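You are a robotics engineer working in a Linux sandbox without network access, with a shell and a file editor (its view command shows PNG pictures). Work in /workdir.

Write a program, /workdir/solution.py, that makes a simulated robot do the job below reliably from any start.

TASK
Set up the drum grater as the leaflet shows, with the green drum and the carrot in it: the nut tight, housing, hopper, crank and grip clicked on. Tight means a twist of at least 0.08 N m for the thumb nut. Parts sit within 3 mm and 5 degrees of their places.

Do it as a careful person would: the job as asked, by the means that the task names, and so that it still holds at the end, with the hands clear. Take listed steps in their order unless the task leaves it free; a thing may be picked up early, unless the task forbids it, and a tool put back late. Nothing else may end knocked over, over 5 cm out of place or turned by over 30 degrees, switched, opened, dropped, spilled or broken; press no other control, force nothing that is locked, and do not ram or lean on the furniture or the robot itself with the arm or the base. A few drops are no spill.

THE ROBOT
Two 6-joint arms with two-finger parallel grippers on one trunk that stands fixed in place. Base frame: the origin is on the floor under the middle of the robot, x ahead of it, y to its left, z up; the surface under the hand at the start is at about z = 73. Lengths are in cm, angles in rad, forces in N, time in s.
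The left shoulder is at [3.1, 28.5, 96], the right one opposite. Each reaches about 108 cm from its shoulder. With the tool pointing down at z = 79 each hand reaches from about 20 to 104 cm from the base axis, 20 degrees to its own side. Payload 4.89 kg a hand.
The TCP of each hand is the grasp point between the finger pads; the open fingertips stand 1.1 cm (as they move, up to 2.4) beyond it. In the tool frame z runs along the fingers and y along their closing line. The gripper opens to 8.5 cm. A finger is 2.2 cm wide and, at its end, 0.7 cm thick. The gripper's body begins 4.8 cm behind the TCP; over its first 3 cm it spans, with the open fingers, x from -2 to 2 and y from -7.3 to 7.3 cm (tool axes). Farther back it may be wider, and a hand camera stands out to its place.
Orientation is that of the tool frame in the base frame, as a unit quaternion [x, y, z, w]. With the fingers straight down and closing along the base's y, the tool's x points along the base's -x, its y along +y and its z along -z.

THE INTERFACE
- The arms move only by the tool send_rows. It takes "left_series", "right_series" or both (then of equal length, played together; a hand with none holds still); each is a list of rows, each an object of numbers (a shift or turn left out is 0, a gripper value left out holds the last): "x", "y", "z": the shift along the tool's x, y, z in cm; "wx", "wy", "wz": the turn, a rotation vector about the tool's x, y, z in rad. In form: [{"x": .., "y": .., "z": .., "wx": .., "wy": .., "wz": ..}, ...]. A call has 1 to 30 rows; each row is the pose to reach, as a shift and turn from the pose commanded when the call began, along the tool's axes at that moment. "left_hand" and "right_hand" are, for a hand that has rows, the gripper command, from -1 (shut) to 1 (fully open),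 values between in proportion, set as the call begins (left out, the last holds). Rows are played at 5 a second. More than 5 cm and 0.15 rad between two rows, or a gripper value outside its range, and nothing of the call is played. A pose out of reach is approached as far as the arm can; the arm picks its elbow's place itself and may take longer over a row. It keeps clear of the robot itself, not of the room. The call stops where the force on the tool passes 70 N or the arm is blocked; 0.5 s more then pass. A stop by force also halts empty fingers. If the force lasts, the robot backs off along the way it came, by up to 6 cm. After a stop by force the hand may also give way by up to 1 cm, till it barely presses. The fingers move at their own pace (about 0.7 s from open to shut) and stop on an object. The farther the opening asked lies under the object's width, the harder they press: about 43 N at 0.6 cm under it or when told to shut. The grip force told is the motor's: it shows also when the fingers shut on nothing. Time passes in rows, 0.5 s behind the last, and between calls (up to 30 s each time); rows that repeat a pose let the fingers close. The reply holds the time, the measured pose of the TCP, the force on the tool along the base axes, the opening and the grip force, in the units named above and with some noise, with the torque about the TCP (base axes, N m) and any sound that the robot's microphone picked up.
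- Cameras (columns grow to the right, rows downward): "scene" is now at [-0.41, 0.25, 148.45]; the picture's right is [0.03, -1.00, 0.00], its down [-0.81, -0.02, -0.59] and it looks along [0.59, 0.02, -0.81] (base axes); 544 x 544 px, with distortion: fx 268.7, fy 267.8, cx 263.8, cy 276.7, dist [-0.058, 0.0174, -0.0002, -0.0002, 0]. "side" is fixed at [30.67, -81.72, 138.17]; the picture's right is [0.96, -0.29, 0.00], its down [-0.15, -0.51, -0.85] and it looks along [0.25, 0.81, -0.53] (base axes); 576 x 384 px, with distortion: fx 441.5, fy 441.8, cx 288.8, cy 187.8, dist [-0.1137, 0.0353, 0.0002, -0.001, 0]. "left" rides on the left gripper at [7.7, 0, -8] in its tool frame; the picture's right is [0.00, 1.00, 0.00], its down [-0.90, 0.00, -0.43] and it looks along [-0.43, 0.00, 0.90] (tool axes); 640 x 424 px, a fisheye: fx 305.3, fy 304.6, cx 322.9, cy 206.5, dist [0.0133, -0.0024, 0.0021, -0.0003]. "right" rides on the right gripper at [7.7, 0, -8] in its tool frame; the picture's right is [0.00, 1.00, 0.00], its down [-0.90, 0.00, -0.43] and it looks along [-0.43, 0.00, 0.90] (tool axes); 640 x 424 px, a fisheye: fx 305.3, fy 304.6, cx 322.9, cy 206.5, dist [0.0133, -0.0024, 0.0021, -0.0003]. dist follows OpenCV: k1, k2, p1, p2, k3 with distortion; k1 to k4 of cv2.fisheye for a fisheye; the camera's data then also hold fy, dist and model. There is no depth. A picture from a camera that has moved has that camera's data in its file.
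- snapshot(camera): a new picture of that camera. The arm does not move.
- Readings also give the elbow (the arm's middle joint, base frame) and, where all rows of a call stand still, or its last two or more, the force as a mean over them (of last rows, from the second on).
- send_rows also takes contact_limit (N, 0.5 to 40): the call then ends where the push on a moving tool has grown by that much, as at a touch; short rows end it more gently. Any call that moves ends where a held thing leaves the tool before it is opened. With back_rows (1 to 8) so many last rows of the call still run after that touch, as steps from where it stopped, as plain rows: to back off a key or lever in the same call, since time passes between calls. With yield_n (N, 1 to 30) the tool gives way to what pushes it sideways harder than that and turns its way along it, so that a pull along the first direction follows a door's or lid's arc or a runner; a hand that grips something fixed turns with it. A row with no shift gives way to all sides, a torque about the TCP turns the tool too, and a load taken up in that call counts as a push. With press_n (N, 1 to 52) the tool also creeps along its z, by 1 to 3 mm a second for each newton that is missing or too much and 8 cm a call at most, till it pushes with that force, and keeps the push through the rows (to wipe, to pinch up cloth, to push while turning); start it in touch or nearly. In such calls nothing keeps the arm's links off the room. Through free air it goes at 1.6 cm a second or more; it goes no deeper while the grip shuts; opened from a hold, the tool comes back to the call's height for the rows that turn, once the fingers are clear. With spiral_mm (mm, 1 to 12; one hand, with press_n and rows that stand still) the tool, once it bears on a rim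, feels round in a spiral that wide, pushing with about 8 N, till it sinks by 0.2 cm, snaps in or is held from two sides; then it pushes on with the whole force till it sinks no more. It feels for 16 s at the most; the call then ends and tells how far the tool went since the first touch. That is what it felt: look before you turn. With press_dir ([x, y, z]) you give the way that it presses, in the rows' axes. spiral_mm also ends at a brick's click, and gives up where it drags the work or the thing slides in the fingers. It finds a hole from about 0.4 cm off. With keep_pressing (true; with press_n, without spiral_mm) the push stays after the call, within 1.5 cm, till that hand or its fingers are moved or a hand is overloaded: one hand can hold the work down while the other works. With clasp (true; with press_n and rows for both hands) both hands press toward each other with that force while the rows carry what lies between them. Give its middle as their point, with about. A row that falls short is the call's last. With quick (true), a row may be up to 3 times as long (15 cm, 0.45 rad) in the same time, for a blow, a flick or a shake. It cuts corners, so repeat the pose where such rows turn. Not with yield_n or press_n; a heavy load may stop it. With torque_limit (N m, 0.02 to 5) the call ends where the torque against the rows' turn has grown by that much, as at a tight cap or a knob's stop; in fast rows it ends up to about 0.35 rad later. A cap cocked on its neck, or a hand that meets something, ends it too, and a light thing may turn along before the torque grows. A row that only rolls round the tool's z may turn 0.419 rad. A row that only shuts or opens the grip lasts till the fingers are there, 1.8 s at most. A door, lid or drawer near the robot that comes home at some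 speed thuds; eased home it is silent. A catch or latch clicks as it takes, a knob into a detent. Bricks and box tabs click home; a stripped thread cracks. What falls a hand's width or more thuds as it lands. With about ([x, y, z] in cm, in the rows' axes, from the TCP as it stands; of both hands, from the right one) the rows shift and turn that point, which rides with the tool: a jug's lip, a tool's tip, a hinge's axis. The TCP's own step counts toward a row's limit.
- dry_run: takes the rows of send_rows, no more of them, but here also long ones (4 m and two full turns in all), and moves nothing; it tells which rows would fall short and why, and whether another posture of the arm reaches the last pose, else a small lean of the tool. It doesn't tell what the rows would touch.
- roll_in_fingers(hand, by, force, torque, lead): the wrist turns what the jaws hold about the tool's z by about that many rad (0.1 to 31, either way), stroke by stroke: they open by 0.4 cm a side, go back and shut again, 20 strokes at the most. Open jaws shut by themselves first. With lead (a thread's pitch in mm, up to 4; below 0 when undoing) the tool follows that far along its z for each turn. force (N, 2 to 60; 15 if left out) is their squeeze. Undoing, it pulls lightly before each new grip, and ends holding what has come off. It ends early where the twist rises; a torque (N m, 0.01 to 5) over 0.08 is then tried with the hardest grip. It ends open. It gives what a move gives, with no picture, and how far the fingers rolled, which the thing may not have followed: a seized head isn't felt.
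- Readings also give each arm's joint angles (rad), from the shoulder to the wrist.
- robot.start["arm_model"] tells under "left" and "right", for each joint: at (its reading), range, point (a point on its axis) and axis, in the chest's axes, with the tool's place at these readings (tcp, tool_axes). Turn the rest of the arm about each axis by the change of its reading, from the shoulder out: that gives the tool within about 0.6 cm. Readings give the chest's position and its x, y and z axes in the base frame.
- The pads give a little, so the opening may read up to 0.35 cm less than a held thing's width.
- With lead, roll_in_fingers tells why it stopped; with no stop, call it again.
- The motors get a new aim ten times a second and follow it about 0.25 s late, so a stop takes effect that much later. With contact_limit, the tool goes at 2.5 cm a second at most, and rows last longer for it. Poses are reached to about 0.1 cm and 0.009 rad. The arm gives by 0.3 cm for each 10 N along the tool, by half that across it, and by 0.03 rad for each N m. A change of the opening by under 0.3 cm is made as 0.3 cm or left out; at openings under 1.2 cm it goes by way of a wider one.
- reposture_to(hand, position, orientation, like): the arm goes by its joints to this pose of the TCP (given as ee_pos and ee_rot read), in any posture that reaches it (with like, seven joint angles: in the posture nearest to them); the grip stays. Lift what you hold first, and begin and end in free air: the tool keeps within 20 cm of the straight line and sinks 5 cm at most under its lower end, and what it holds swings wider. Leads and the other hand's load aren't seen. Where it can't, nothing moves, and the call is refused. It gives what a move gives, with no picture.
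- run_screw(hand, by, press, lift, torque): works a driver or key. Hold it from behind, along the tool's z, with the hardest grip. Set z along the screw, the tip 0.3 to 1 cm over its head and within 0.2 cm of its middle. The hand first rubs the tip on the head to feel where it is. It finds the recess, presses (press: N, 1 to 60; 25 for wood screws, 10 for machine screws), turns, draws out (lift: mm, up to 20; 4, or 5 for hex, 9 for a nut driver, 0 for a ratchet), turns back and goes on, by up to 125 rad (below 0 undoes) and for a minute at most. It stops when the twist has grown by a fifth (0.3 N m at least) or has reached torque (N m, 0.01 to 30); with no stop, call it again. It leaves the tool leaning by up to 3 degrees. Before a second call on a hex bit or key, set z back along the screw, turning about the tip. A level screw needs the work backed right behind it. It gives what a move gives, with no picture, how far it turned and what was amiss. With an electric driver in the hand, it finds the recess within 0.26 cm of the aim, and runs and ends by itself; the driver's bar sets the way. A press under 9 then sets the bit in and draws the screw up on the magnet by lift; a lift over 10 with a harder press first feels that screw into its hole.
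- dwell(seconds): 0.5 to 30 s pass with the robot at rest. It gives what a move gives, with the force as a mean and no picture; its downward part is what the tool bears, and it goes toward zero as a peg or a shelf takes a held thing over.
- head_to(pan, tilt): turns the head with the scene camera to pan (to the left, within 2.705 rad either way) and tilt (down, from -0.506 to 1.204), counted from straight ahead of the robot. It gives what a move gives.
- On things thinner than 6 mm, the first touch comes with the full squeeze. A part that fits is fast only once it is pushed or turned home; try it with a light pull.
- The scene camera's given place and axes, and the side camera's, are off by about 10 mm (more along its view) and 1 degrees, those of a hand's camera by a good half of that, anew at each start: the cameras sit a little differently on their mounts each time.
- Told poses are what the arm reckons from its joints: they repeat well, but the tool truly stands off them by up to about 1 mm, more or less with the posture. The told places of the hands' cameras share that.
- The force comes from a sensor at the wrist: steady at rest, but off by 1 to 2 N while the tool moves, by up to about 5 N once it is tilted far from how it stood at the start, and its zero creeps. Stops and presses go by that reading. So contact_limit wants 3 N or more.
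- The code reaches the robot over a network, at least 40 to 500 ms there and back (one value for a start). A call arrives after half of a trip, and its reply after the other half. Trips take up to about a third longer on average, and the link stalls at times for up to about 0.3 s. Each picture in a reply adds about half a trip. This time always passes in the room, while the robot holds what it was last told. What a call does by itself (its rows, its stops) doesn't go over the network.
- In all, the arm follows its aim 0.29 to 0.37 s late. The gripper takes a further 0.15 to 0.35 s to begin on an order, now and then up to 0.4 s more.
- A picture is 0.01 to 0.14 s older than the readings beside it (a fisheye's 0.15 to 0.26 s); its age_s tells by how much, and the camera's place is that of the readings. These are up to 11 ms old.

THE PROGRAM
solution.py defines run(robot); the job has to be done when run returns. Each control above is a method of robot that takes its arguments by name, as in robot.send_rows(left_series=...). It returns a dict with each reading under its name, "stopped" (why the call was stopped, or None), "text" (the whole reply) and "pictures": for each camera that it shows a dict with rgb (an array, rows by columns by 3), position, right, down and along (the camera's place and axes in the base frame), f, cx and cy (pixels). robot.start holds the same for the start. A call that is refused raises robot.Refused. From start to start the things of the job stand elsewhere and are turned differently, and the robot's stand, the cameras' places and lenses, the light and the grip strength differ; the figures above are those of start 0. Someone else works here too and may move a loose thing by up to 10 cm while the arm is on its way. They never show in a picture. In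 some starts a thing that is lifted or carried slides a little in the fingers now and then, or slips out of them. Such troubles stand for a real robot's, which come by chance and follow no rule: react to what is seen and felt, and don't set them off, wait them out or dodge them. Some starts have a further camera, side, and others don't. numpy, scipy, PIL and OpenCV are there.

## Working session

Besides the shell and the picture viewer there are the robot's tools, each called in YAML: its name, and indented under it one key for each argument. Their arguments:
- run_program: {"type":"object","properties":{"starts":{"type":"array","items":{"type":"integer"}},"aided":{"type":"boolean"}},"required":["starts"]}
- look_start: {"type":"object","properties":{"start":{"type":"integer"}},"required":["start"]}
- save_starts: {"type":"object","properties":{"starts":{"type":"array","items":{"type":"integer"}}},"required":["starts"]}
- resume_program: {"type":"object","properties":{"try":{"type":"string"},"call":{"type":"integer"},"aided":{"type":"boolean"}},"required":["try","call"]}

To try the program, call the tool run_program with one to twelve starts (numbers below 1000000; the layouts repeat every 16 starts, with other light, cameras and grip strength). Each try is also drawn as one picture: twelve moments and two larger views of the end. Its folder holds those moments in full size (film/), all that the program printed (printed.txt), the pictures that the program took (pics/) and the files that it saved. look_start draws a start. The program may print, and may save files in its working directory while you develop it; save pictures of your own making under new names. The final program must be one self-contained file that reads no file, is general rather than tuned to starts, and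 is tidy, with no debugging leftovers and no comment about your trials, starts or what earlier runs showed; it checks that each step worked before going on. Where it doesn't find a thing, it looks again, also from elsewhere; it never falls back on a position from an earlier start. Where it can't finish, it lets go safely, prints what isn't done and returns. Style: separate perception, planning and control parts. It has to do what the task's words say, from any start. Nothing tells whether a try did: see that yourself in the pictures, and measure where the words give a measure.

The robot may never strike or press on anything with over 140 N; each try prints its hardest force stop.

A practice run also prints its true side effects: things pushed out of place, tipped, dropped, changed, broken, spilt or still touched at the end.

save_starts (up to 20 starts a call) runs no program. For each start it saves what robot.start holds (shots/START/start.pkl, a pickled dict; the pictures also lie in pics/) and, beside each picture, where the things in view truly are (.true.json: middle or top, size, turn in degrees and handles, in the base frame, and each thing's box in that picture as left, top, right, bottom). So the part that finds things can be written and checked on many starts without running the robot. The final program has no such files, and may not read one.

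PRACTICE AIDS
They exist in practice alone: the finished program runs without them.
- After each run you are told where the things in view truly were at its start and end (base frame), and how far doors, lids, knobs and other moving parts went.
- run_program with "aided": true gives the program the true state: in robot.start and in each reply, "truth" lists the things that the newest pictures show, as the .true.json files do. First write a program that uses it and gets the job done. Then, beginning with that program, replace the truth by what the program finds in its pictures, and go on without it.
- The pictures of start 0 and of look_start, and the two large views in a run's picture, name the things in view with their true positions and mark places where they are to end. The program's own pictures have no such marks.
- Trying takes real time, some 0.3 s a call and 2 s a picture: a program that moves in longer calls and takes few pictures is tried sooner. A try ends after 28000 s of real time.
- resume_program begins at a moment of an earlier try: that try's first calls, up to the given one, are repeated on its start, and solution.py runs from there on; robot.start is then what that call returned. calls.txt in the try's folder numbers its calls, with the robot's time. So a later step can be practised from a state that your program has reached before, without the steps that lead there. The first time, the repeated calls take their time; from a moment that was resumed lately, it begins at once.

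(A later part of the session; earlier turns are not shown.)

```bash
cd /workdir; cat src/12_parts.py src/90_job.py src/26_find.py
```

```text
RED, GREEN, YELLOW, ORANGE, BLACK, WOOD, PALE, CUT, ANY = range(9)


def block(a, b, bottom, top, colour, at=None):
    return Solid([(0, 0, bottom), (a, b, bottom), (a, b, top), (0, 0, top)], colour, at)


def sleeve(inner, outer, bottom, top, colour, at=None):
    return Solid([(*inner, bottom), (*outer, bottom), (*outer, top), (*inner, top), (*inner, bottom)], colour, at)


def drum_shape(colour):
    return Shape([
        sleeve((2.41,), (2.88,), 0, 1.2, colour),
        Solid([(0, 8.1), (2.5, 8.1), (2.5, 1.2), (2.59, 1.2), (2.59, 8.18), (0, 8.18)], ANY),
        Solid([(0, 8.18), (2.56, 8.18), (2.53, 8.7), (2.38, 8.8), (0.73, 8.8), (0.73, 10.6), (0, 10.6)], colour),
        block(0.5, 0.5, 10.6, 11.66, colour),
        Solid([(0, 11.66), (0.37, 11.66), (0.37, 12.68), (0.25, 12.8), (0, 12.8)], ANY, sides=16)], 0.25, 4)


def stand_shape():
    arc = np.linspace(0, np.pi / 2, 4)
    plate = ([(0, 0, 0.23)] + [(8.48 + 0.47 * np.sin(a), 4.99 + 0.47 * np.sin(a), 0.7 - 0.47 * np.cos(a)) for a in arc]
             + [(8.48 + 0.47 * np.cos(a), 4.99 + 0.47 * np.cos(a), 1.15 + 0.47 * np.sin(a)) for a in arc] + [(0, 0, 1.62)])
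    return Shape([
        Solid(plate, RED, shift(-4.48, 0, 0)),
        sleeve((3.3,), (3.65,), 1.62, 1.95, RED, shift(-7.48, 0, 0)),
        block(1.39, 1.29, 1.62, 6.97, RED),
        Solid([(0, 0, 6.97), (1.2, 0.79, 6.97), (1.2, 0.79, 8.58), (1.02, 0.61, 8.9), (0, 0, 8.9)], ANY)], 0.4)


ROUND = 24   # a turned part looks the same after any turn; this many of them are tried
SHAPES = {
    'stand': stand_shape(),
    'bowl': Shape([Solid([(0, 0), (3.09, 0), (3.67, 1.9), (4.5, 4.0), (4.22, 4.0), (2.79, 0.42), (0, 0.42)],
                         PALE, sides=48)], 0.4, ROUND),
    'housing': Shape([
        Solid([(2.7, -4.0), (3.02, -4.0), (3.02, 4.47), (1.24, 4.47), (1.24, 3.65), (2.7, 3.65), (2.7, -4.0)],
              RED, pose(axes(X, Y))),
        sleeve((1.7, 1.7), (1.98, 1.98), 2.15, 8.24, RED),
        sleeve((1.4, 0.98), (1.83, 1.4), -5.22, -2.7, RED, shift(0.48, 0, 0))], 0.3),
    'drum': drum_shape(GREEN),
    'spare drum': drum_shape(YELLOW),
    'bush': Shape([Solid([(0.79, 0), (1.15, 0), (1.15, 0.82), (1.59, 0.82), (1.59, 1.59), (0.79, 1.59), (0.79, 0)],
                         PALE)], 0.2, ROUND),
    'crank': Shape([
        sleeve((0.55, 0.55), (0.98, 0.98), 0, 1.19, PALE),
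        block(3.1, 0.49, 0, 0.7, PALE, shift(4.08, 0, 0)),
        Solid([(0, 0.7), (0.37, 0.7), (0.37, 2.58), (0.25, 2.78), (0, 2.78)], PALE, shift(6.4, 0, 0), 16)], 0.2),
    'nut': Shape([Solid([(0, 1.2), (0.4, 1.2), (0.4, 0), (1.36, 0), (1.42, 0.22), (1.42, 0.93), (1.3, 1.56),
                         (0, 1.75)], RED)], 0.2, ROUND),
    'grip': Shape([Solid([(0, 2.2), (0.45, 2.2), (0.54, 0), (0.83, 0), (1.03, 0.3), (1.02, 1.8), (1.1, 2.88),
                          (0.69, 3.52), (0, 3.52)], BLACK)], 0.2, ROUND),
    'hopper': Shape([Solid([(2.14, 2.14, 0), (2.34, 2.34, 0), (2.34, 2.34, 1.3), (2.9, 2.9, 3.57), (2.64, 2.64, 3.57),
                            (1.74, 1.74, 1.2), (2.14, 2.14, 1.2), (2.14, 2.14, 0)], PALE)], 0.3, 4),
    'carrot': Shape([Solid([(0, 0), (1.37, 0), (1.42, 0.28), (1.42, 3.3), (1.37, 3.58), (0, 3.58)],
                           [CUT, ORANGE, ORANGE, ORANGE, CUT])], 0.25, ROUND),
    'pusher': Shape([
        block(1.59, 1.59, 0, 6.1, WOOD),
        Solid([(0, 6.1), (0.8, 6.1), (0.8, 6.4), (1.25, 6.8), (1.31, 7.2), (1.32, 7.7), (1.18, 8.1), (0.76, 8.36),
               (0, 8.43)], WOOD, sides=24)], 0.3, 4),
    'drum rack': Shape([block(3.0, 0.45, 0, 2.5, WOOD, shift(0, y, 0)) for y in (2.7, 6.8)]),
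    'crank rack': Shape([block(4.2, 0.4, 0, 0.8, WOOD, shift(3.1, 0, 0))]),
    'pot': Shape([Solid([(0, 0), (13, 0), (13, 14), (16.3, 14), (16.3, 18), (13, 20), (3.7, 24.5), (0, 24.5)], ANY)], 1.5),
    'leaflet': Shape([block(21, 14.85, -0.1, 0.1, ANY, shift(0, 0, 0.6) @ turn(X * 60 * DEG) @ shift(0, 14.85, 0))], 1.0),
    'unexplored': Shape([block(25, 16, 0, 25, ANY)], 1.5),
}

# The things behind the board: the outline that each is known by, and how far along the board its side of the table is.
BYSTANDERS = {'leaflet': (SHAPES['leaflet'], -24),
              'pot': (Shape([Solid([(0, 0), (11.7, 0), (12.15, 0.6), (12.15, 18.6), (0, 18.6)], ANY, sides=64)], 0.8, ROUND), 48)}

HOUSING_ON_STAND = shift(-0.48, 0, 12.2)
SHAPES['stand with housing'] = Shape(SHAPES['stand'].solids + [s.moved(HOUSING_ON_STAND) for s in SHAPES['housing'].solids], 0.35)

# The directions in a part that can point upward while it lies at rest, the usual ones first.
RESTS = {
    'stand': [Z],
    'bowl': [Z, -Z],
    'housing': [unit([0, 1, -0.123]), unit([0, -1, -0.123]), X, -X, Z, -Z],
    'drum': [X, unit([1, 1, 0]), Z], 'spare drum': [X, Z],
    'bush': [Z, -Z, X],
    'crank': [Z, unit([-0.08, 1, 0]), unit([-0.08, -1, 0]), unit([0.27, 0, -1])],
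    'nut': [Z, -Z, X],
    'grip': [unit([1, 0, 0.03]), Z, -Z],
    'hopper': [Z, -Z, unit([1, 0, 0.155])],
    'carrot': [Z, X, -Z],
    'pusher': [Z, X],
}
RESTING_ON = {'drum': 1.1, 'spare drum': 1.1, 'crank': 0.8}   # how far their racks hold them off the board

BOARD_MIDDLE, BOARD_HALF, BOARD_THICK = np.array([-5.0, -4.5]), np.array([43.0, 18.0]), 1.2   # in the stand's frame
PLATE_MIDDLE, PLATE_HALF, PLATE_TOP = np.array([-4.48, 0]), np.array([8.95, 5.46]), 1.62
WIDEST = 8.5


def fingertip(gap):
    """How far the fingertips stand beyond the TCP at this opening."""
    return float(np.sqrt(5.715 ** 2 - (gap / 2 - 0.49) ** 2) - 3.27)


@functools.lru_cache(maxsize=None)
def gripper_boxes(gap):
    """The gripper at an opening, as boxes (pose, half sizes) in the tool frame; the pads come first."""
    half, tip = gap / 2, fingertip(gap)

    def box(x, y, z):
        return shift(np.mean([x, y, z], axis=1)), np.ptp([x, y, z], axis=1) / 2

    def link(width, thick, a, b):
        a, b = np.array([0, *a]), np.array([0, *b])
        return pose(axes(b - a, X), (a + b) / 2), np.array([width, thick, np.linalg.norm(b - a) / 2 + 0.6 * thick])

    knee = (5.4 + 0.31 * half, -5.8 - 0.56 * half)
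    finger = [box((-1.1, 1.1), (half, half + 0.75), (tip - 3.8, tip)),
              box((-0.95, 0.95), (half + 0.7, half + 1.35), (tip - 3.8, tip - 0.5)),
              link(1.95, 0.65, (1.27, -7.5), (half + 0.8, tip - 4.3)),
              link(1.4, 0.85, knee, (half + 2.3, tip - 4.5))]
    mirror = turn(Z * np.pi)
    return [b for T, size in finger for b in ((T, size), (mirror @ T, size))] + [
        box((-1.5, 1.5), (-2.3, 2.3), (-7.5, -4.7)),
        box((-1.9, 1.9), (-7.3, 7.3), (-9.7, -7.2)),
        box((-3.4, 3.4), (-3.4, 3.4), (-14, -9.7)),
        box((-5.7, -3), (-1.7, 1.7), (-11.6, -7.9)),
        box((3.5, 7), (-1, 1), (-12.4, -10)),
        box((6.3, 9.9), (-1.9, 1.9), (-11.4, -8))]


@functools.lru_cache(maxsize=None)
def gripper_shape(gap):
    return Shape([block(a, b, -c, c, ANY, T) for T, (a, b, c) in gripper_boxes(gap)], 3.0)


BOX_CORNERS = np.array(list(itertools.product((-1, 1), repeat=3)), float)


# ---------------------------------------------------------------- job

ATTEMPTS = 14


class Job:
    """Works through the leaflet."""

    def __init__(self, robot):
        self.world = World(robot.start)
        self.body = Body(robot, self.world)
        self.scout = Scout(self.body)
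        self.handler = Handler(self.body, self.scout)
        self.fitter = Fitter(self.body, self.scout, self.handler)

    def prepare(self):
        self.scout.find_stand()
        self.scout.survey()
        self.scout.take_stock()

    def step(self, name):
        """Does one of the leaflet's steps, and sees that it leaves the housing clicked on."""
        setbacks = []
        while len(setbacks) < ATTEMPTS:
            try:
                if setbacks:
                    self.recover(name, afresh=setbacks.count(setbacks[-1]) % 2 == 0)
                if name not in self.world.fitted:
                    self.secure_housing()
                    self.fitter.fit(name)
                return self.secure_housing()
            except Setback as setback:
                setbacks.append(str(setback))
                print(f'{name}: {setback}')
        raise Setback(f'the {name} could not be fitted')

    def secure_housing(self):
        if self.body.popped and 'housing' in self.world.fitted and not any(self.world.held.values()):
            self.fitter.refit_housing()

    def recover(self, name, afresh):
        """Sorts out what became of a part after a setback. To begin afresh, it is set down and the stand is looked at."""
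        world, handler, scout = self.world, self.handler, self.scout
        left_in_seat = handler.leave_in_seat(name)
        handler.release_drum()
        hand = world.holder(name)
        if hand and (not handler.look_over(hand) or afresh) and world.held[hand]:
            handler.put_aside(hand)
        if afresh:
            scout.check_stand()
        if left_in_seat:
            scout.seated(name, scout.look_at_seat(name))

    def check_bowl(self):
        """Looks whether the bowl, which nothing holds, has stayed in its place, and puts it back if not."""
        views = self.scout.look_at_seat('bowl')
        self.world.fitted.remove('bowl')
        if self.scout.seated('bowl', views):
            self.world.fitted.append('bowl')
        else:
            self.step('bowl')

    def finish(self):
        """Lets go of everything safely and takes the hands clear."""
        handler = self.handler
        for action in [functools.partial(self.empty, hand) for hand in HANDS] + [handler.release_drum] + [
                functools.partial(self.body.park, hand) for hand in HANDS]:
            try:
                action()
            except Setback as setback:
                print(f'while clearing away: {setback}')

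    def empty(self, hand):
        held = self.world.held[hand]
        if held and not self.handler.has_lost(hand) and not self.handler.leave_in_seat(held[0]):
            try:
                self.handler.put_aside(hand)
            except Setback:
                self.handler.lower(hand)
        self.world.held[hand] = None


def run(robot):
    """Does the job, leaves the hands empty and clear whatever happens, and tells how far it got."""
    job = Job(robot)
    try:
        job.prepare()
        for name in SEATS:
            job.step(name)
        job.check_bowl()
    except Exception as trouble:
        print(f'Stopped: {trouble}.')
    job.finish()
    missing = [name for name in SEATS if name not in job.world.fitted]
    print('Not done: ' + ', '.join(missing) + '.' if missing else 'The grater is set up.')


LOOSE_PARTS = ('housing', 'bowl', 'drum', 'spare drum', 'hopper', 'pusher', 'carrot', 'crank', 'nut', 'grip', 'bush')
CLEAR, SURE, LIKELY = 0.66, 0.55, 0.4   # qualities of a fit
UPRIGHT = stiffness(3.0, (0.002, 0.002, 1.0))


def ends_swapped(name, T):
    """The poses that a part may as well be said to have: either end of the carrot can be its top."""
    if name != 'carrot':
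        return [T]
    return [P for P in (T, T @ turn(X * np.pi, SHAPES[name].centre)) if P[2, 2] > -0.5]


def supported(world, name, points):
    """Whether a part with these points on its skin rests on the table, the board, the stand's plate or its rack."""
    def lowest(margin):
        ground = world.level - BOARD_THICK * (world.off_board(points) > margin) + PLATE_TOP * (world.off_plate(points) < margin)
        return np.percentile(points[:, 2] - ground, 1)

    return lowest(-0.6) > -0.5 and lowest(0.4) < 0.6 + RESTING_ON.get(name, 0)


def plausible(world, name, T, fit):
    """Whether a loose part could lie so: in its seat, or not inside another thing and, unless clearly seen, on the ground."""
    if name in SEATS and SEATS[name].begun(world, T):
        return True
    shape = SHAPES[name]
    points = carry(T, shape.skin)
    if fit < CLEAR and not supported(world, name, points):
        return False
    centre = carry(T, shape.centre)
    if 'leaflet' in world.poses:
        x, y, z = carry(inverse(world.poses['leaflet']), centre)
        if abs(x) < 21 and y > 0.58 * z - 1.2:
            return False
    for other_shape, where in world.things([name, 'leaflet', *world.vague()]):
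        local = carry(inverse(where), np.vstack([centre, (points[::7] + centre) / 2]))
        if np.linalg.norm(local[0] - other_shape.centre) < other_shape.radius + shape.radius:
            if np.mean(cKDTree(other_shape.skin).query(local)[0] < 0.45) > 0.25:
                return False
    return True


def work_spots(world, near=None, reach=0.0):
    """The middles of the tiles that cover the board and the table round it, or of those within reach of some points."""
    grid = itertools.product(np.arange(-51, 47, 6.0), np.arange(-24, 29, 6.0), (0,))
    spots = carry(world.board, np.array(list(grid), float))[:, :2]
    if near is None:
        return spots
    return spots[np.linalg.norm(spots[:, None] - np.array(near)[:, :2], axis=2).min(axis=1) < reach]


def locate(world, name, views, spots, tile=6.0, guesses=(), refuted=()):
    """The best (quality, pose) of a loose part around some spots, other than at poses that have proved false."""
    shape = SHAPES[name]
    blockers = world.blockers(name)

    def levels(spot):
        return world.levels(spot, tile / 2 + 0.7 * shape.radius)

    def ranked(poses):
        results = [(fit, ends_swapped(name, T)[0]) for fit, T in settle(name, poses, views, blockers)]
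        return [(fit, T) for fit, T in results
                if plausible(world, name, T, fit) and not any(alike(name, T, false, 2.0, 4.0) for false in refuted)]

    rough = candidates(name, views, spots, tile, levels, count=10)
    found = ranked([*guesses, *rough])
    if not found or found[0][0] < SURE + 0.07:
        places = [carry(T, shape.centre)[:2] for T in [T for _, T in found[:2]] + rough[:4]]
        places = [p for i, p in enumerate(places) if all(np.linalg.norm(p - q) > 2 for q in places[:i])]
        found += ranked(candidates(name, views, places, 5.0, levels, anyhow=True, count=10))
    return max(found, key=lambda r: r[0], default=(0.0, None))


def locate_stand(views, level):
    """The best (quality, pose) of the stand, in views from cameras whose mounts are not yet known."""
    shape, results = SHAPES['stand'], []
    spots = list(itertools.product(range(36, 100, 12), range(-48, 49, 12)))
    for T in candidates('stand', views, spots, 12, lambda spot: [level], count=8):
        T = refine(shape, T, views, ROUGH, UPRIGHT, calibrate=True)
        results.append((quality(shape, T, views), T))
        for view in views:
            view.mount.error = np.eye(4)
    return max(results, key=lambda r: r[0], default=(0.0, None))


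def relocate_stand(world, shape, views, blockers):
    """The best (quality, pose) of the stand after it has been shifted by up to a hand's width."""
    guesses = candidates('stand', views, work_spots(world, [carry(world.stand, SHAPES['stand'].centre)], 14), 6.0,
                         lambda spot: [world.level])
    guesses += [world.stand @ shift(x, y, 0) for x, y in ((0, 0), (-2, 0), (2, 0), (0, -2), (0, 2))]
    fits = [refine(shape, T, views, ROUGH, stiffness((3, 3, 0.08), (0.002, 0.002, 1.0)), blockers)
            for T in guesses if apart(T, world.stand)[1] < 45 * DEG]
    return max(((quality(shape, T, views, blockers), T) for T in fits), key=lambda r: r[0])


def locate_bystander(name, zone, views):
    """The best (quality, pose) of the leaflet or the pot in a zone of the table."""
    shape = BYSTANDERS[name][0]
    front = carry(zone, np.array([(x, -12.0, z) for x in range(-20, 21, 5) for z in (0, 8)]))
    views = sorted(views, key=lambda view: -view.shows(view.project(front)).sum())[:6]

    def best(guesses):
        fits = [refine(shape, T, views, (12, 9, 6, 4, 3, 2, 1.5, 1), stiffness((9, 9, 0.1), (0.005, 0.005, 1))) for T in guesses]
        return max(((quality(shape, T, views), T) for T in fits), key=lambda r: r[0])

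    _, rough = best([zone @ shift(x, y, 0) @ turn(Z * a * DEG) for x in (-5, 0, 5) for y in (-15, -12, -9, -6, -1) for a in (-4, 4)])
    return best([rough @ shift(x, 0, 0) for x in np.arange(-7.5, 8, 1.5)])


def measure_lying(world, name, T, views):
    """The exact pose of a loose part. One that stands about upright is taken to stand level, unless it is seen to lean."""
    shape = SHAPES[name]
    blockers = in_the_way(world.blockers(name), views, carry(T, shape.centre), shape.radius)
    T = refine(shape, T, views, FINE, LOOSE, blockers)
    up = T[:3, 2] * np.sign(T[2, 2])
    if angle_between(up, Z) < 12 * DEG:
        level = refine(shape, turn(swing(up, Z), carry(T, shape.centre)) @ T, views, FINE[1:], UPRIGHT, blockers)
        if angle_between(up, Z) < 4 * DEG or quality(shape, level, views, blockers) > quality(shape, T, views, blockers):
            return level
    return T


def slid_poses(name, lies, gap):
    """The poses in the tool frame to which a part can slide and turn between the pads while they stay this far apart."""
    skin = carry(lies, SHAPES[name].skin)
    skin = skin[np.abs(skin[:, 1]) < gap / 2 + 1.4]
    skin = skin[::1 + len(skin) // 700]
    steps, tip = np.arange(-3, 3.1, 0.3), fingertip(gap)
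    shifts = np.array(list(itertools.product(steps, (0,), steps)))
    poses = []
    for angle in np.arange(-48, 49, 6) * DEG:
        turned = turn(Y * angle, Z * 1.5)
        x, y, z = (carry(turned, skin) + shifts[:, None]).transpose(2, 0, 1)
        pinched = (np.abs(x) < 1.1) & (z < tip) & (z > tip - 3.8)
        width = y.max(axis=1, where=pinched, initial=-9) - y.min(axis=1, where=pinched, initial=9)
        in_palm = ((np.abs(x) < 1.5) & (np.abs(y) < 2.3) & (z < -4.9)).any(axis=1)
        poses += [shift(s) @ turned @ lies for s in shifts[(np.abs(width - gap) < 0.45) & ~in_palm]]
    return np.reshape(poses, (-1, 4, 4))


def slid_candidates(name, tool, lies, gap, views, count=8):
    """The likeliest poses of a part that has slid in the fingers."""
    shape, kept = SHAPES[name], []
    poses = tool @ slid_poses(name, lies, gap)
    if len(poses):
        scores = search(shape, views, poses[:, :3, :3], poses[:, :3, :3] @ shape.centre + poses[:, :3, 3], np.zeros((1, 3)), 0.3)
        for T in poses[np.argsort(-scores[:, 0])[:40 * count]]:
            if len(kept) < count and not any(alike(name, T, K, 0.55, 13 * DEG) for K in kept):
                kept.append(T)
    return kept


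def rack_under(world, name):
    """The pose of the rack that a drum or the crank lies on."""
    T = world.poses[name]
    return pose(axes(Z, T[:3, 0] if name == 'crank' else np.cross(T[:3, 2], Z)), [*T[:2, 3], world.level])
```

```bash
cd /workdir; cat src/24_fit.py; sed -n 1,140p src/46_transfer.py
```

```text
def stiffness(shifts, turns, R=np.eye(3)):
    """The weight of a pose that is known within these spreads along and about the axes of R."""
    W = np.zeros((6, 6))
    W[:3, :3] = R @ np.diag(np.ones(3) / np.square(shifts)) @ R.T
    W[3:, 3:] = R @ np.diag(np.ones(3) / np.square(turns)) @ R.T
    return W


LOOSE = stiffness(3.0, 1.0)
ROUGH = (10, 8, 6, 5, 4, 3, 3, 2, 2, 1.5, 1.5, 1, 1, 1)   # by how many pixels edges may be off, step by step
COARSE, FINE = (5, 4, 3, 2.5, 2, 1.5, 1.2, 1, 1), (2.5, 2, 1.5, 1.2, 1, 1)


def offset(T, goal, point):
    """The shift of a point of the part, and the turn, that take pose T to the goal."""
    return np.concatenate([carry(goal, point) - carry(T, point), rotation_vector(goal @ inverse(T))])


def refine(shape, T, views, blurs=COARSE, prior=LOOSE, blockers=(), expected=None, calibrate=False, pivot=None):
    """Moves a pose until the shape's edges lie on the edges in the views.

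    The prior draws it to the expected pose. With calibrate, the cameras' mounts are fitted too."""
    expected = T if expected is None else expected
    pivot = shape.centre if pivot is None else pivot
    mounts = list({id(v.mount): v.mount for v in views}.values()) if calibrate else []
    size = 6 + 6 * len(mounts)
    for blur in blurs:
        centre = carry(T, pivot)
        H, g = np.zeros((size, size)), np.zeros(size)
        H[:6, :6], g[:6] = prior + stiffness(1.0, 0.3), prior @ offset(T, expected, pivot)
        for i, mount in enumerate(mounts):
            at = slice(6 + 6 * i, 12 + 6 * i)
            H[at, at] = stiffness((0.35, 0.35, 1.0), 0.008)
            g[at] = H[at, at] @ offset(mount.error, np.eye(4), np.zeros(3))
        for view in views:
            trace = Trace(shape, T, view, int(2.5 * blur + 1), blockers)
            gaps, fit = trace.match(blur)
            slopes = trace.slopes @ view.camera[:3, :3].T
            J = np.zeros((len(gaps), size))
            J[:, :6] = np.hstack([slopes, np.cross(trace.points - centre, slopes)])
            if calibrate:
                first = 6 + 6 * mounts.index(view.mount)
                J[:, first:first + 6] = -np.hstack([trace.slopes, np.cross(trace.local, trace.slopes)])
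            weights = trace.weights * fit / (2.5 * blur) ** 2
            H += J.T @ (J * weights[:, None])
            g += J.T @ (weights * gaps)
        step = np.linalg.solve(H, g)
        T = shift(step[:3]) @ turn(step[3:6], centre) @ T
        for i, mount in enumerate(mounts):
            mount.error = mount.error @ shift(step[6 + 6 * i:9 + 6 * i]) @ turn(step[9 + 6 * i:12 + 6 * i])
    return T


def quality(shape, T, views, blockers=()):
    """How well the views bear a pose out, from 0 to about 0.8; a true one gets 0.45 or more."""
    total, count = 0.0, 0.0
    for view in views:
        trace = Trace(shape, T, view, 3, blockers)
        if trace.share < 0.12:
            continue
        edges = np.average(trace.match(1.0)[1], weights=trace.weights + 1e-9)
        eye = view.camera[:3, 3]
        faces = shape.seen_faces(carry(inverse(T), eye))
        points = carry(T, shape.face_points[faces])
        keep = view.shows(view.project(points))
        for blocker, where in blockers:
            keep[keep] = ~blocker.hides(carry(inverse(where), eye), carry(inverse(where), points[keep]))
        columns, rows = np.round(view.project(points[keep])).astype(int).T
        colours = shape.face_colours[faces[keep]]
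        agree = view.colour_maps()[colours, rows, columns][colours != ANY]
        colour = (agree.sum() + 2) / (len(agree) + 2)
        total += trace.share * edges * min(1.0, colour / 0.8)
        count += trace.share
    return total / max(count, min(0.3 * len(views), 0.8), 1e-9)


def best_views(views, point, count):
    """The nearest views that show a point."""
    seen = [v for v in views if v.shows(v.project(point + 1.5 * np.array([X, -X, Y, -Y, 0 * X]))).sum() >= 3]
    return sorted(seen, key=lambda v: np.linalg.norm(v.camera[:3, 3] - point))[:count]


def search(shape, views, rotations, middles, offsets, step):
    """Scores for the shape in each rotation, with its middle at that one of middles plus each offset."""
    scores = np.zeros((len(rotations), len(offsets)), np.float32)
    middle = middles.mean(axis=0)
    for view in views:
        eye = view.camera[:3, 3]
        towards = np.einsum('kji,kj->ki', rotations, eye - middles)
        sketches = [shape.sketch(d) for d in (towards @ DIRECTIONS.T).argmax(axis=1)]
        edges, faces = (np.array(column) for column in zip(*sketches))

        def seen_at(points):
            return view.project((points - shape.centre) @ rotations.transpose(0, 2, 1) + middles[:, None])

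        height, width = view.usable.shape
        moves = np.round(view.project(middle + offsets) - view.project(middle)).astype(np.int32)

        def gather(maps, layers, pixels):
            pixels = np.round(np.clip(pixels, 0, [width - 1, height - 1])).astype(np.int32)
            starts = (layers.astype(np.int32) * height + pixels[..., 1]) * width + pixels[..., 0]
            total = np.zeros(scores.shape, np.float32)
            for column in starts.T:
                total += maps.take(column[:, None] + (moves[:, 1] * width + moves[:, 0]), mode='clip')
            return total / starts.shape[1]

        pixels = seen_at(shape.edge_points[edges])
        ways = seen_at(shape.edge_points[edges] + 0.01 * shape.edge_ways[edges]) - pixels
        bins = np.round(np.arctan2(ways[..., 1], ways[..., 0]) / (np.pi / 8)).astype(int) % 8
        spread = 0.5 * step * view.focal[0] / np.linalg.norm(eye - middle)
        maps = view.edge_maps(min((1, 2, 4, 7), key=lambda s: abs(s - spread)))
        colour = gather(view.colour_maps(), shape.face_colours[faces], seen_at(shape.face_points[faces]))
        scores += gather(maps, bins, pixels) / 255 * np.minimum(1, 0.1 + colour)
    return scores / len(views)


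def grid_step(shape):
    return float(np.clip(0.13 * shape.radius, 0.35, 1.5))


def attitudes(name, anyhow=False):
    """The rotations in which a part may lie: at rest with any heading, or propped up anyhow."""
    shape = SHAPES[name]
    fine = min(1.3 * grid_step(shape) / shape.radius, 20 * DEG)
    ups = RESTS[name]
    if anyhow:
        ups = sphere(int(4 * np.pi / (1.3 * fine) ** 2))
        if shape.folds == ROUND:
            ups = [np.array([np.sin(a), 0, np.cos(a)]) for a in np.linspace(0, np.pi, int(np.pi / fine) + 1)]
        elif shape.folds > 1:
            ups = ups[np.abs(np.arctan2(ups[:, 1], ups[:, 0])) <= np.pi / shape.folds]
    rotations = []
    for up in ups:
        sweep = 2 * np.pi / (shape.folds if abs(up[2]) > 0.999 else 1)
        level = turn(swing(up, Z) if up[2] > -0.999 else X * np.pi)[:3, :3]
        rotations += [turn(Z * a)[:3, :3] @ level for a in np.arange(0, sweep, fine * (1.3 if anyhow else 1))]
    return np.array(rotations)


def alike(name, A, B, distance, angle):
    """Whether two poses put a part in the same place, apart from turns that leave it looking the same."""
    shape = SHAPES[name]
    if np.linalg.norm(carry(A, shape.centre) - carry(B, shape.centre)) > distance:
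        return False
    return apart(A, nearest_twin(name, B, A))[1] < angle


def roll_to(T, like):
    """The turn about its own z axis that brings a pose nearest to another."""
    R = T[:3, :3].T @ like[:3, :3]
    return float(np.arctan2(R[1, 0] - R[0, 1], R[0, 0] + R[1, 1]))


def nearest_twin(name, T, like):
    """Of the poses that look like T, the one that is turned least from another pose."""
    folds, angle = SHAPES[name].folds, roll_to(T, like)
    return T @ turn(Z * (angle if folds == ROUND else np.round(angle * folds / (2 * np.pi)) * 2 * np.pi / folds))


def candidates(name, views, spots, tile, levels, anyhow=False, count=6):
    """The likeliest poses of a part on square tiles around the spots; levels gives the ground at a spot."""
    shape, rotations = SHAPES[name], attitudes(name, anyhow)
    step = grid_step(shape)
    line = np.arange(-tile / 2, tile / 2, step) + step / 2
    offsets = np.array([(x, y, 0) for x in line for y in line])
    rise = -((shape.corners - shape.centre) @ rotations[:, 2].T).min(axis=0)
    colour = shape.face_colours.min()
    found = []
    for spot in spots:
        heights = levels(spot)
        near = best_views(views, np.array([*spot, heights[0] + np.median(rise)]), 3)
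        if not near or not worth_searching(near[0], colour, np.array([*spot, heights[0] + 1]), tile + shape.radius):
            continue
        for height in heights + ([heights[0] + RESTING_ON[name]] if name in RESTING_ON else []):
            middles = np.column_stack([np.tile(spot, (len(rise), 1)), height + rise])
            scores = search(shape, near, rotations, middles, offsets, step)
            for k in np.argsort(-scores.max(axis=1))[:4]:
                middle = middles[k] + offsets[scores[k].argmax()]
                found.append((scores[k].max(), height, pose(rotations[k], middle - rotations[k] @ shape.centre)))
    kept = []
    for _, height, T in sorted(found, key=lambda f: -f[0])[:30 * count]:
        if len(kept) < count and not any(h == height and alike(name, T, K, 1.0 + step, 28 * DEG) for h, K in kept):
            kept.append((height, T))
    return [T for _, T in kept]


def worth_searching(view, colour, point, size):
    """Whether anything of this colour shows around a point."""
    column, row = view.project(point)
    reach = 0.7 * size * view.focal[0] / np.linalg.norm(view.camera[:3, 3] - point)
    patch = view.colour_maps()[colour, max(0, int(row - reach)):max(0, int(row + reach)) + 1,
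                               max(0, int(column - reach)):max(0, int(column + reach)) + 1]
    return patch.sum() > 12


def settle(name, guesses, views, blockers):
    """Refines each guess; gives (quality, pose), the best first."""
    shape, results = SHAPES[name], []
    for T in guesses:
        near = best_views(views, carry(T, shape.centre), 4)
        around = in_the_way(blockers, near, carry(T, shape.centre), shape.radius)
        T = refine(shape, T, near, COARSE, LOOSE, around)
        results.append((quality(shape, T, near, around), T))
    return sorted(results, key=lambda r: -r[0])


def in_the_way(blockers, views, point, radius):
    """The blockers that come near a line of sight to a point."""
    def near(shape, T, eye):
        centre = carry(T, shape.centre)
        share = np.clip((centre - eye) @ (point - eye) / np.sum((point - eye) ** 2), 0, 1)
        return np.linalg.norm(eye + share * (point - eye) - centre) < shape.radius + radius

    return [(shape, T) for shape, T in blockers if any(near(shape, T, v.camera[:3, 3]) for v in views)]


def board_points(board):
    grid = np.array(list(itertools.product(np.linspace(-0.95, 0.95, 30), np.linspace(-0.9, 0.9, 14), (0,))))
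    return carry(board, grid * [*BOARD_HALF, 0] + [*BOARD_MIDDLE, 0])


class Seat:
    """The place of a part: on which other part, where on it, and how it goes there.

    The part moves along its own z axis, in the given sense, and overlaps its base over the last 'lead' cm.
    It may have to click in, or be let go some cm above its place."""

    def __init__(self, base, at, lead, sense=-1, clicks=False, drop=0.0, play=0.35, hands=HANDS):
        self.base, self.at, self.lead, self.sense = base, at, lead, sense
        self.clicks, self.drop, self.play, self.hands = clicks, drop, play, hands
        self.backed = base in ('drum', 'crank')   # the left hand has to steady the drum for it

    def home(self, world):
        base = world.where(self.base)
        if self.base == 'drum':
            base = nearest_twin('drum', base, SEATS['drum'].home(world))
        return base @ self.at

    def release(self, world):
        """The pose at which the fingers let the part go."""
        return self.home(world) @ shift(0, 0, self.drop)

    def way(self, world):
        return self.sense * self.home(world)[:3, 2]

    def miss(self, world, T):
        """How far a pose is from home: short of it along the way, to the side, and in tilt."""
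        local = inverse(self.home(world)) @ T
        return -self.sense * local[2, 3], np.hypot(*local[:2, 3]), angle_between(local[:3, 2], Z)

    def begun(self, world, T):
        """Whether a part at this pose is at least partly in its seat."""
        if self.base not in world.fitted:
            return False
        short, aside, tilt = self.miss(world, T)
        return -0.8 < short < self.lead + self.drop and aside < 0.7 and tilt < 15 * DEG


SEATS = {   # in the leaflet's order
    'bowl': Seat('stand', shift(-7.48, 0, PLATE_TOP), 0.5),
    'housing': Seat('stand', HOUSING_ON_STAND, 1.95, clicks=True),
    'drum': Seat('housing', pose(axes(X, -Z), (-5.2, 0, 0)), 11.6, sense=1, hands=('left',)),
    'bush': Seat('drum', shift(0, 0, 8.85), 3.95, play=0.85, hands=('right',)),
    'crank': Seat('drum', shift(0, 0, 10.6), 2.2, clicks=True, hands=('right',)),
    'nut': Seat('drum', shift(0, 0, 11.8), 1.0, hands=('right',)),
    'grip': Seat('crank', shift(6.4, 0, 0.75), 2.05, clicks=True, hands=('right',)),
    'hopper': Seat('housing', shift(0, 0, 7.04), 1.2, clicks=True),
    'carrot': Seat('housing', shift(0, 0, 2.6), 2.7, drop=5.4, play=0.7),
    'pusher': Seat('housing', shift(0, 0, 6.18), 4.45, play=0.7),
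}
BACK_OFF = 5.0    # how far the open hand stands back before and after a hold
STANDOFF = 2.0    # how far a part stands before its base when it is lined up


def seated_pose(world, name):
    """The pose of a part exactly in its seat, turned there as it is now as far as the seat allows."""
    home, T = SEATS[name].home(world), world.poses[name]
    return home @ turn(Z * roll_to(home, T)) if name in ('drum', 'crank') else nearest_twin(name, home, T)


def true_up(world):
    """Takes the fitted parts to lie exactly in their seats, so that plans do not hang on errors of measurement."""
    for name in world.fitted[1:]:
        world.move(name, seated_pose(world, name))


class Hold:
    """A grasp at one place: the tool's pose there, how wide the fingers may open, and the way that leads the part there."""

    def __init__(self, hand, grasp, tool, opening, part, way=-Z):
        self.hand, self.grasp, self.tool, self.opening, self.part, self.way = hand, grasp, tool, opening, part, way

    def moved_with(self, name, T):
        """The tool's pose for the same hold on the part at a slightly different pose."""
        return nearest_twin(name, T, self.part) @ inverse(self.part) @ self.tool


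class Site:
    """All holds of one hand on a part at one pose, by grasp and by twin, with their costs.

    A hold's clearance is checked only when a plan asks for that hold."""

    def __init__(self, space, name, T, way=-Z, travel=4.0, grasps=None, slacks=(2.2, 1.4, 0.9), upright=0.7):
        self.space, self.T, self.way, self.travel, self.slacks = space, T, way, travel, slacks
        self.grasps = grasps or grasps_of(name)
        self.tools = T @ twins(name) @ np.array([g.tool for g in self.grasps])[:, None]
        q = space.arm.solve(self.tools)
        cost = strain(q) + 0.04 * np.abs(q - space.world.joints[space.hand]).sum(axis=1)
        self.cost = cost.reshape(self.tools.shape[:2]) + upright * (1 + self.tools[..., 2, 2])
        for tools, grasp, cost in zip(self.tools, self.grasps, self.cost):
            lowest = (tools[:, 2, :3] @ gripper_corners(round(grasp.width, 1)).T).min(axis=1) + tools[:, 2, 3]
            cost[np.isnan(cost) | (tools[:, 2, 2] > 0.12) | (lowest < space.world.level - BOARD_THICK)] = np.inf
        for hand, tool in space.world.balked:
            near = np.linalg.norm(self.tools[..., :3, 3] - tool[:3, 3], axis=2) < BACK_OFF + 2
            self.cost += 1.5 * (hand == space.hand) * near * (np.sum(self.tools[..., :3, :3] * tool[:3, :3], axis=(2, 3)) > 2.85)
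        self.openings = np.full(self.cost.shape, np.nan)

    def check(self, g):
        """Checks the cheapest hold with a grasp; tells whether that had been done before."""
        if np.isnan(self.openings[g]).all():
            self.cost[g, self.space.fingers_blocked(self.tools[g], self.grasps[g].width)] = np.inf
        k = self.cost[g].argmin()
        if not np.isnan(self.openings[g, k]):
            return True
        if np.isinf(self.cost[g, k]):
            return False
        grasp, G = self.grasps[g], self.tools[g, k]
        drawn = [shift(-self.way * d) @ G for d in np.linspace(0, self.travel, 2 + int(self.travel / 3))]
        closed = self.space.along([drawn], grasp.width)[0][0]
        options = [(np.inf, 0.0)]
        for slack in self.slacks if closed > 0.05 else ():
            room = self.space.along([[G @ shift(0, 0, -d) for d in (0, BACK_OFF / 2, BACK_OFF)]], grasp.opening(slack))[0][0]
            if room > 0.05:
                options.append((0.4 * (self.slacks[0] - slack) + tightness(min(room, closed)), grasp.opening(slack)))
            if room >= min(0.6, closed):
                break
        extra, self.openings[g, k] = min(options)
        self.cost[g, k] += extra
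        return False

    def hold(self, g):
        k = self.cost[g].argmin()
        return Hold(self.space.hand, self.grasps[g], self.tools[g, k], self.openings[g, k], self.T, self.way)

    def holds(self):
        """(cost, hold) for the free holds, the cheapest first; of grasps that are much alike only the best."""
        extra = np.array([grasp.cost for grasp in self.grasps])
        while np.isfinite((self.cost.min(axis=1) + extra).min()):
            g = (self.cost.min(axis=1) + extra).argmin()
            if self.check(g):
                yield self.cost[g].min() + extra[g], self.hold(g)
                extra[[self.grasps[g].resembles(grasp) for grasp in self.grasps]] = np.inf

    def best(self):
        """The cheapest free hold, or None."""
        return next(self.holds(), (np.inf, None))[1]


def seat_site(space, name, grasps=None, at=None):
```

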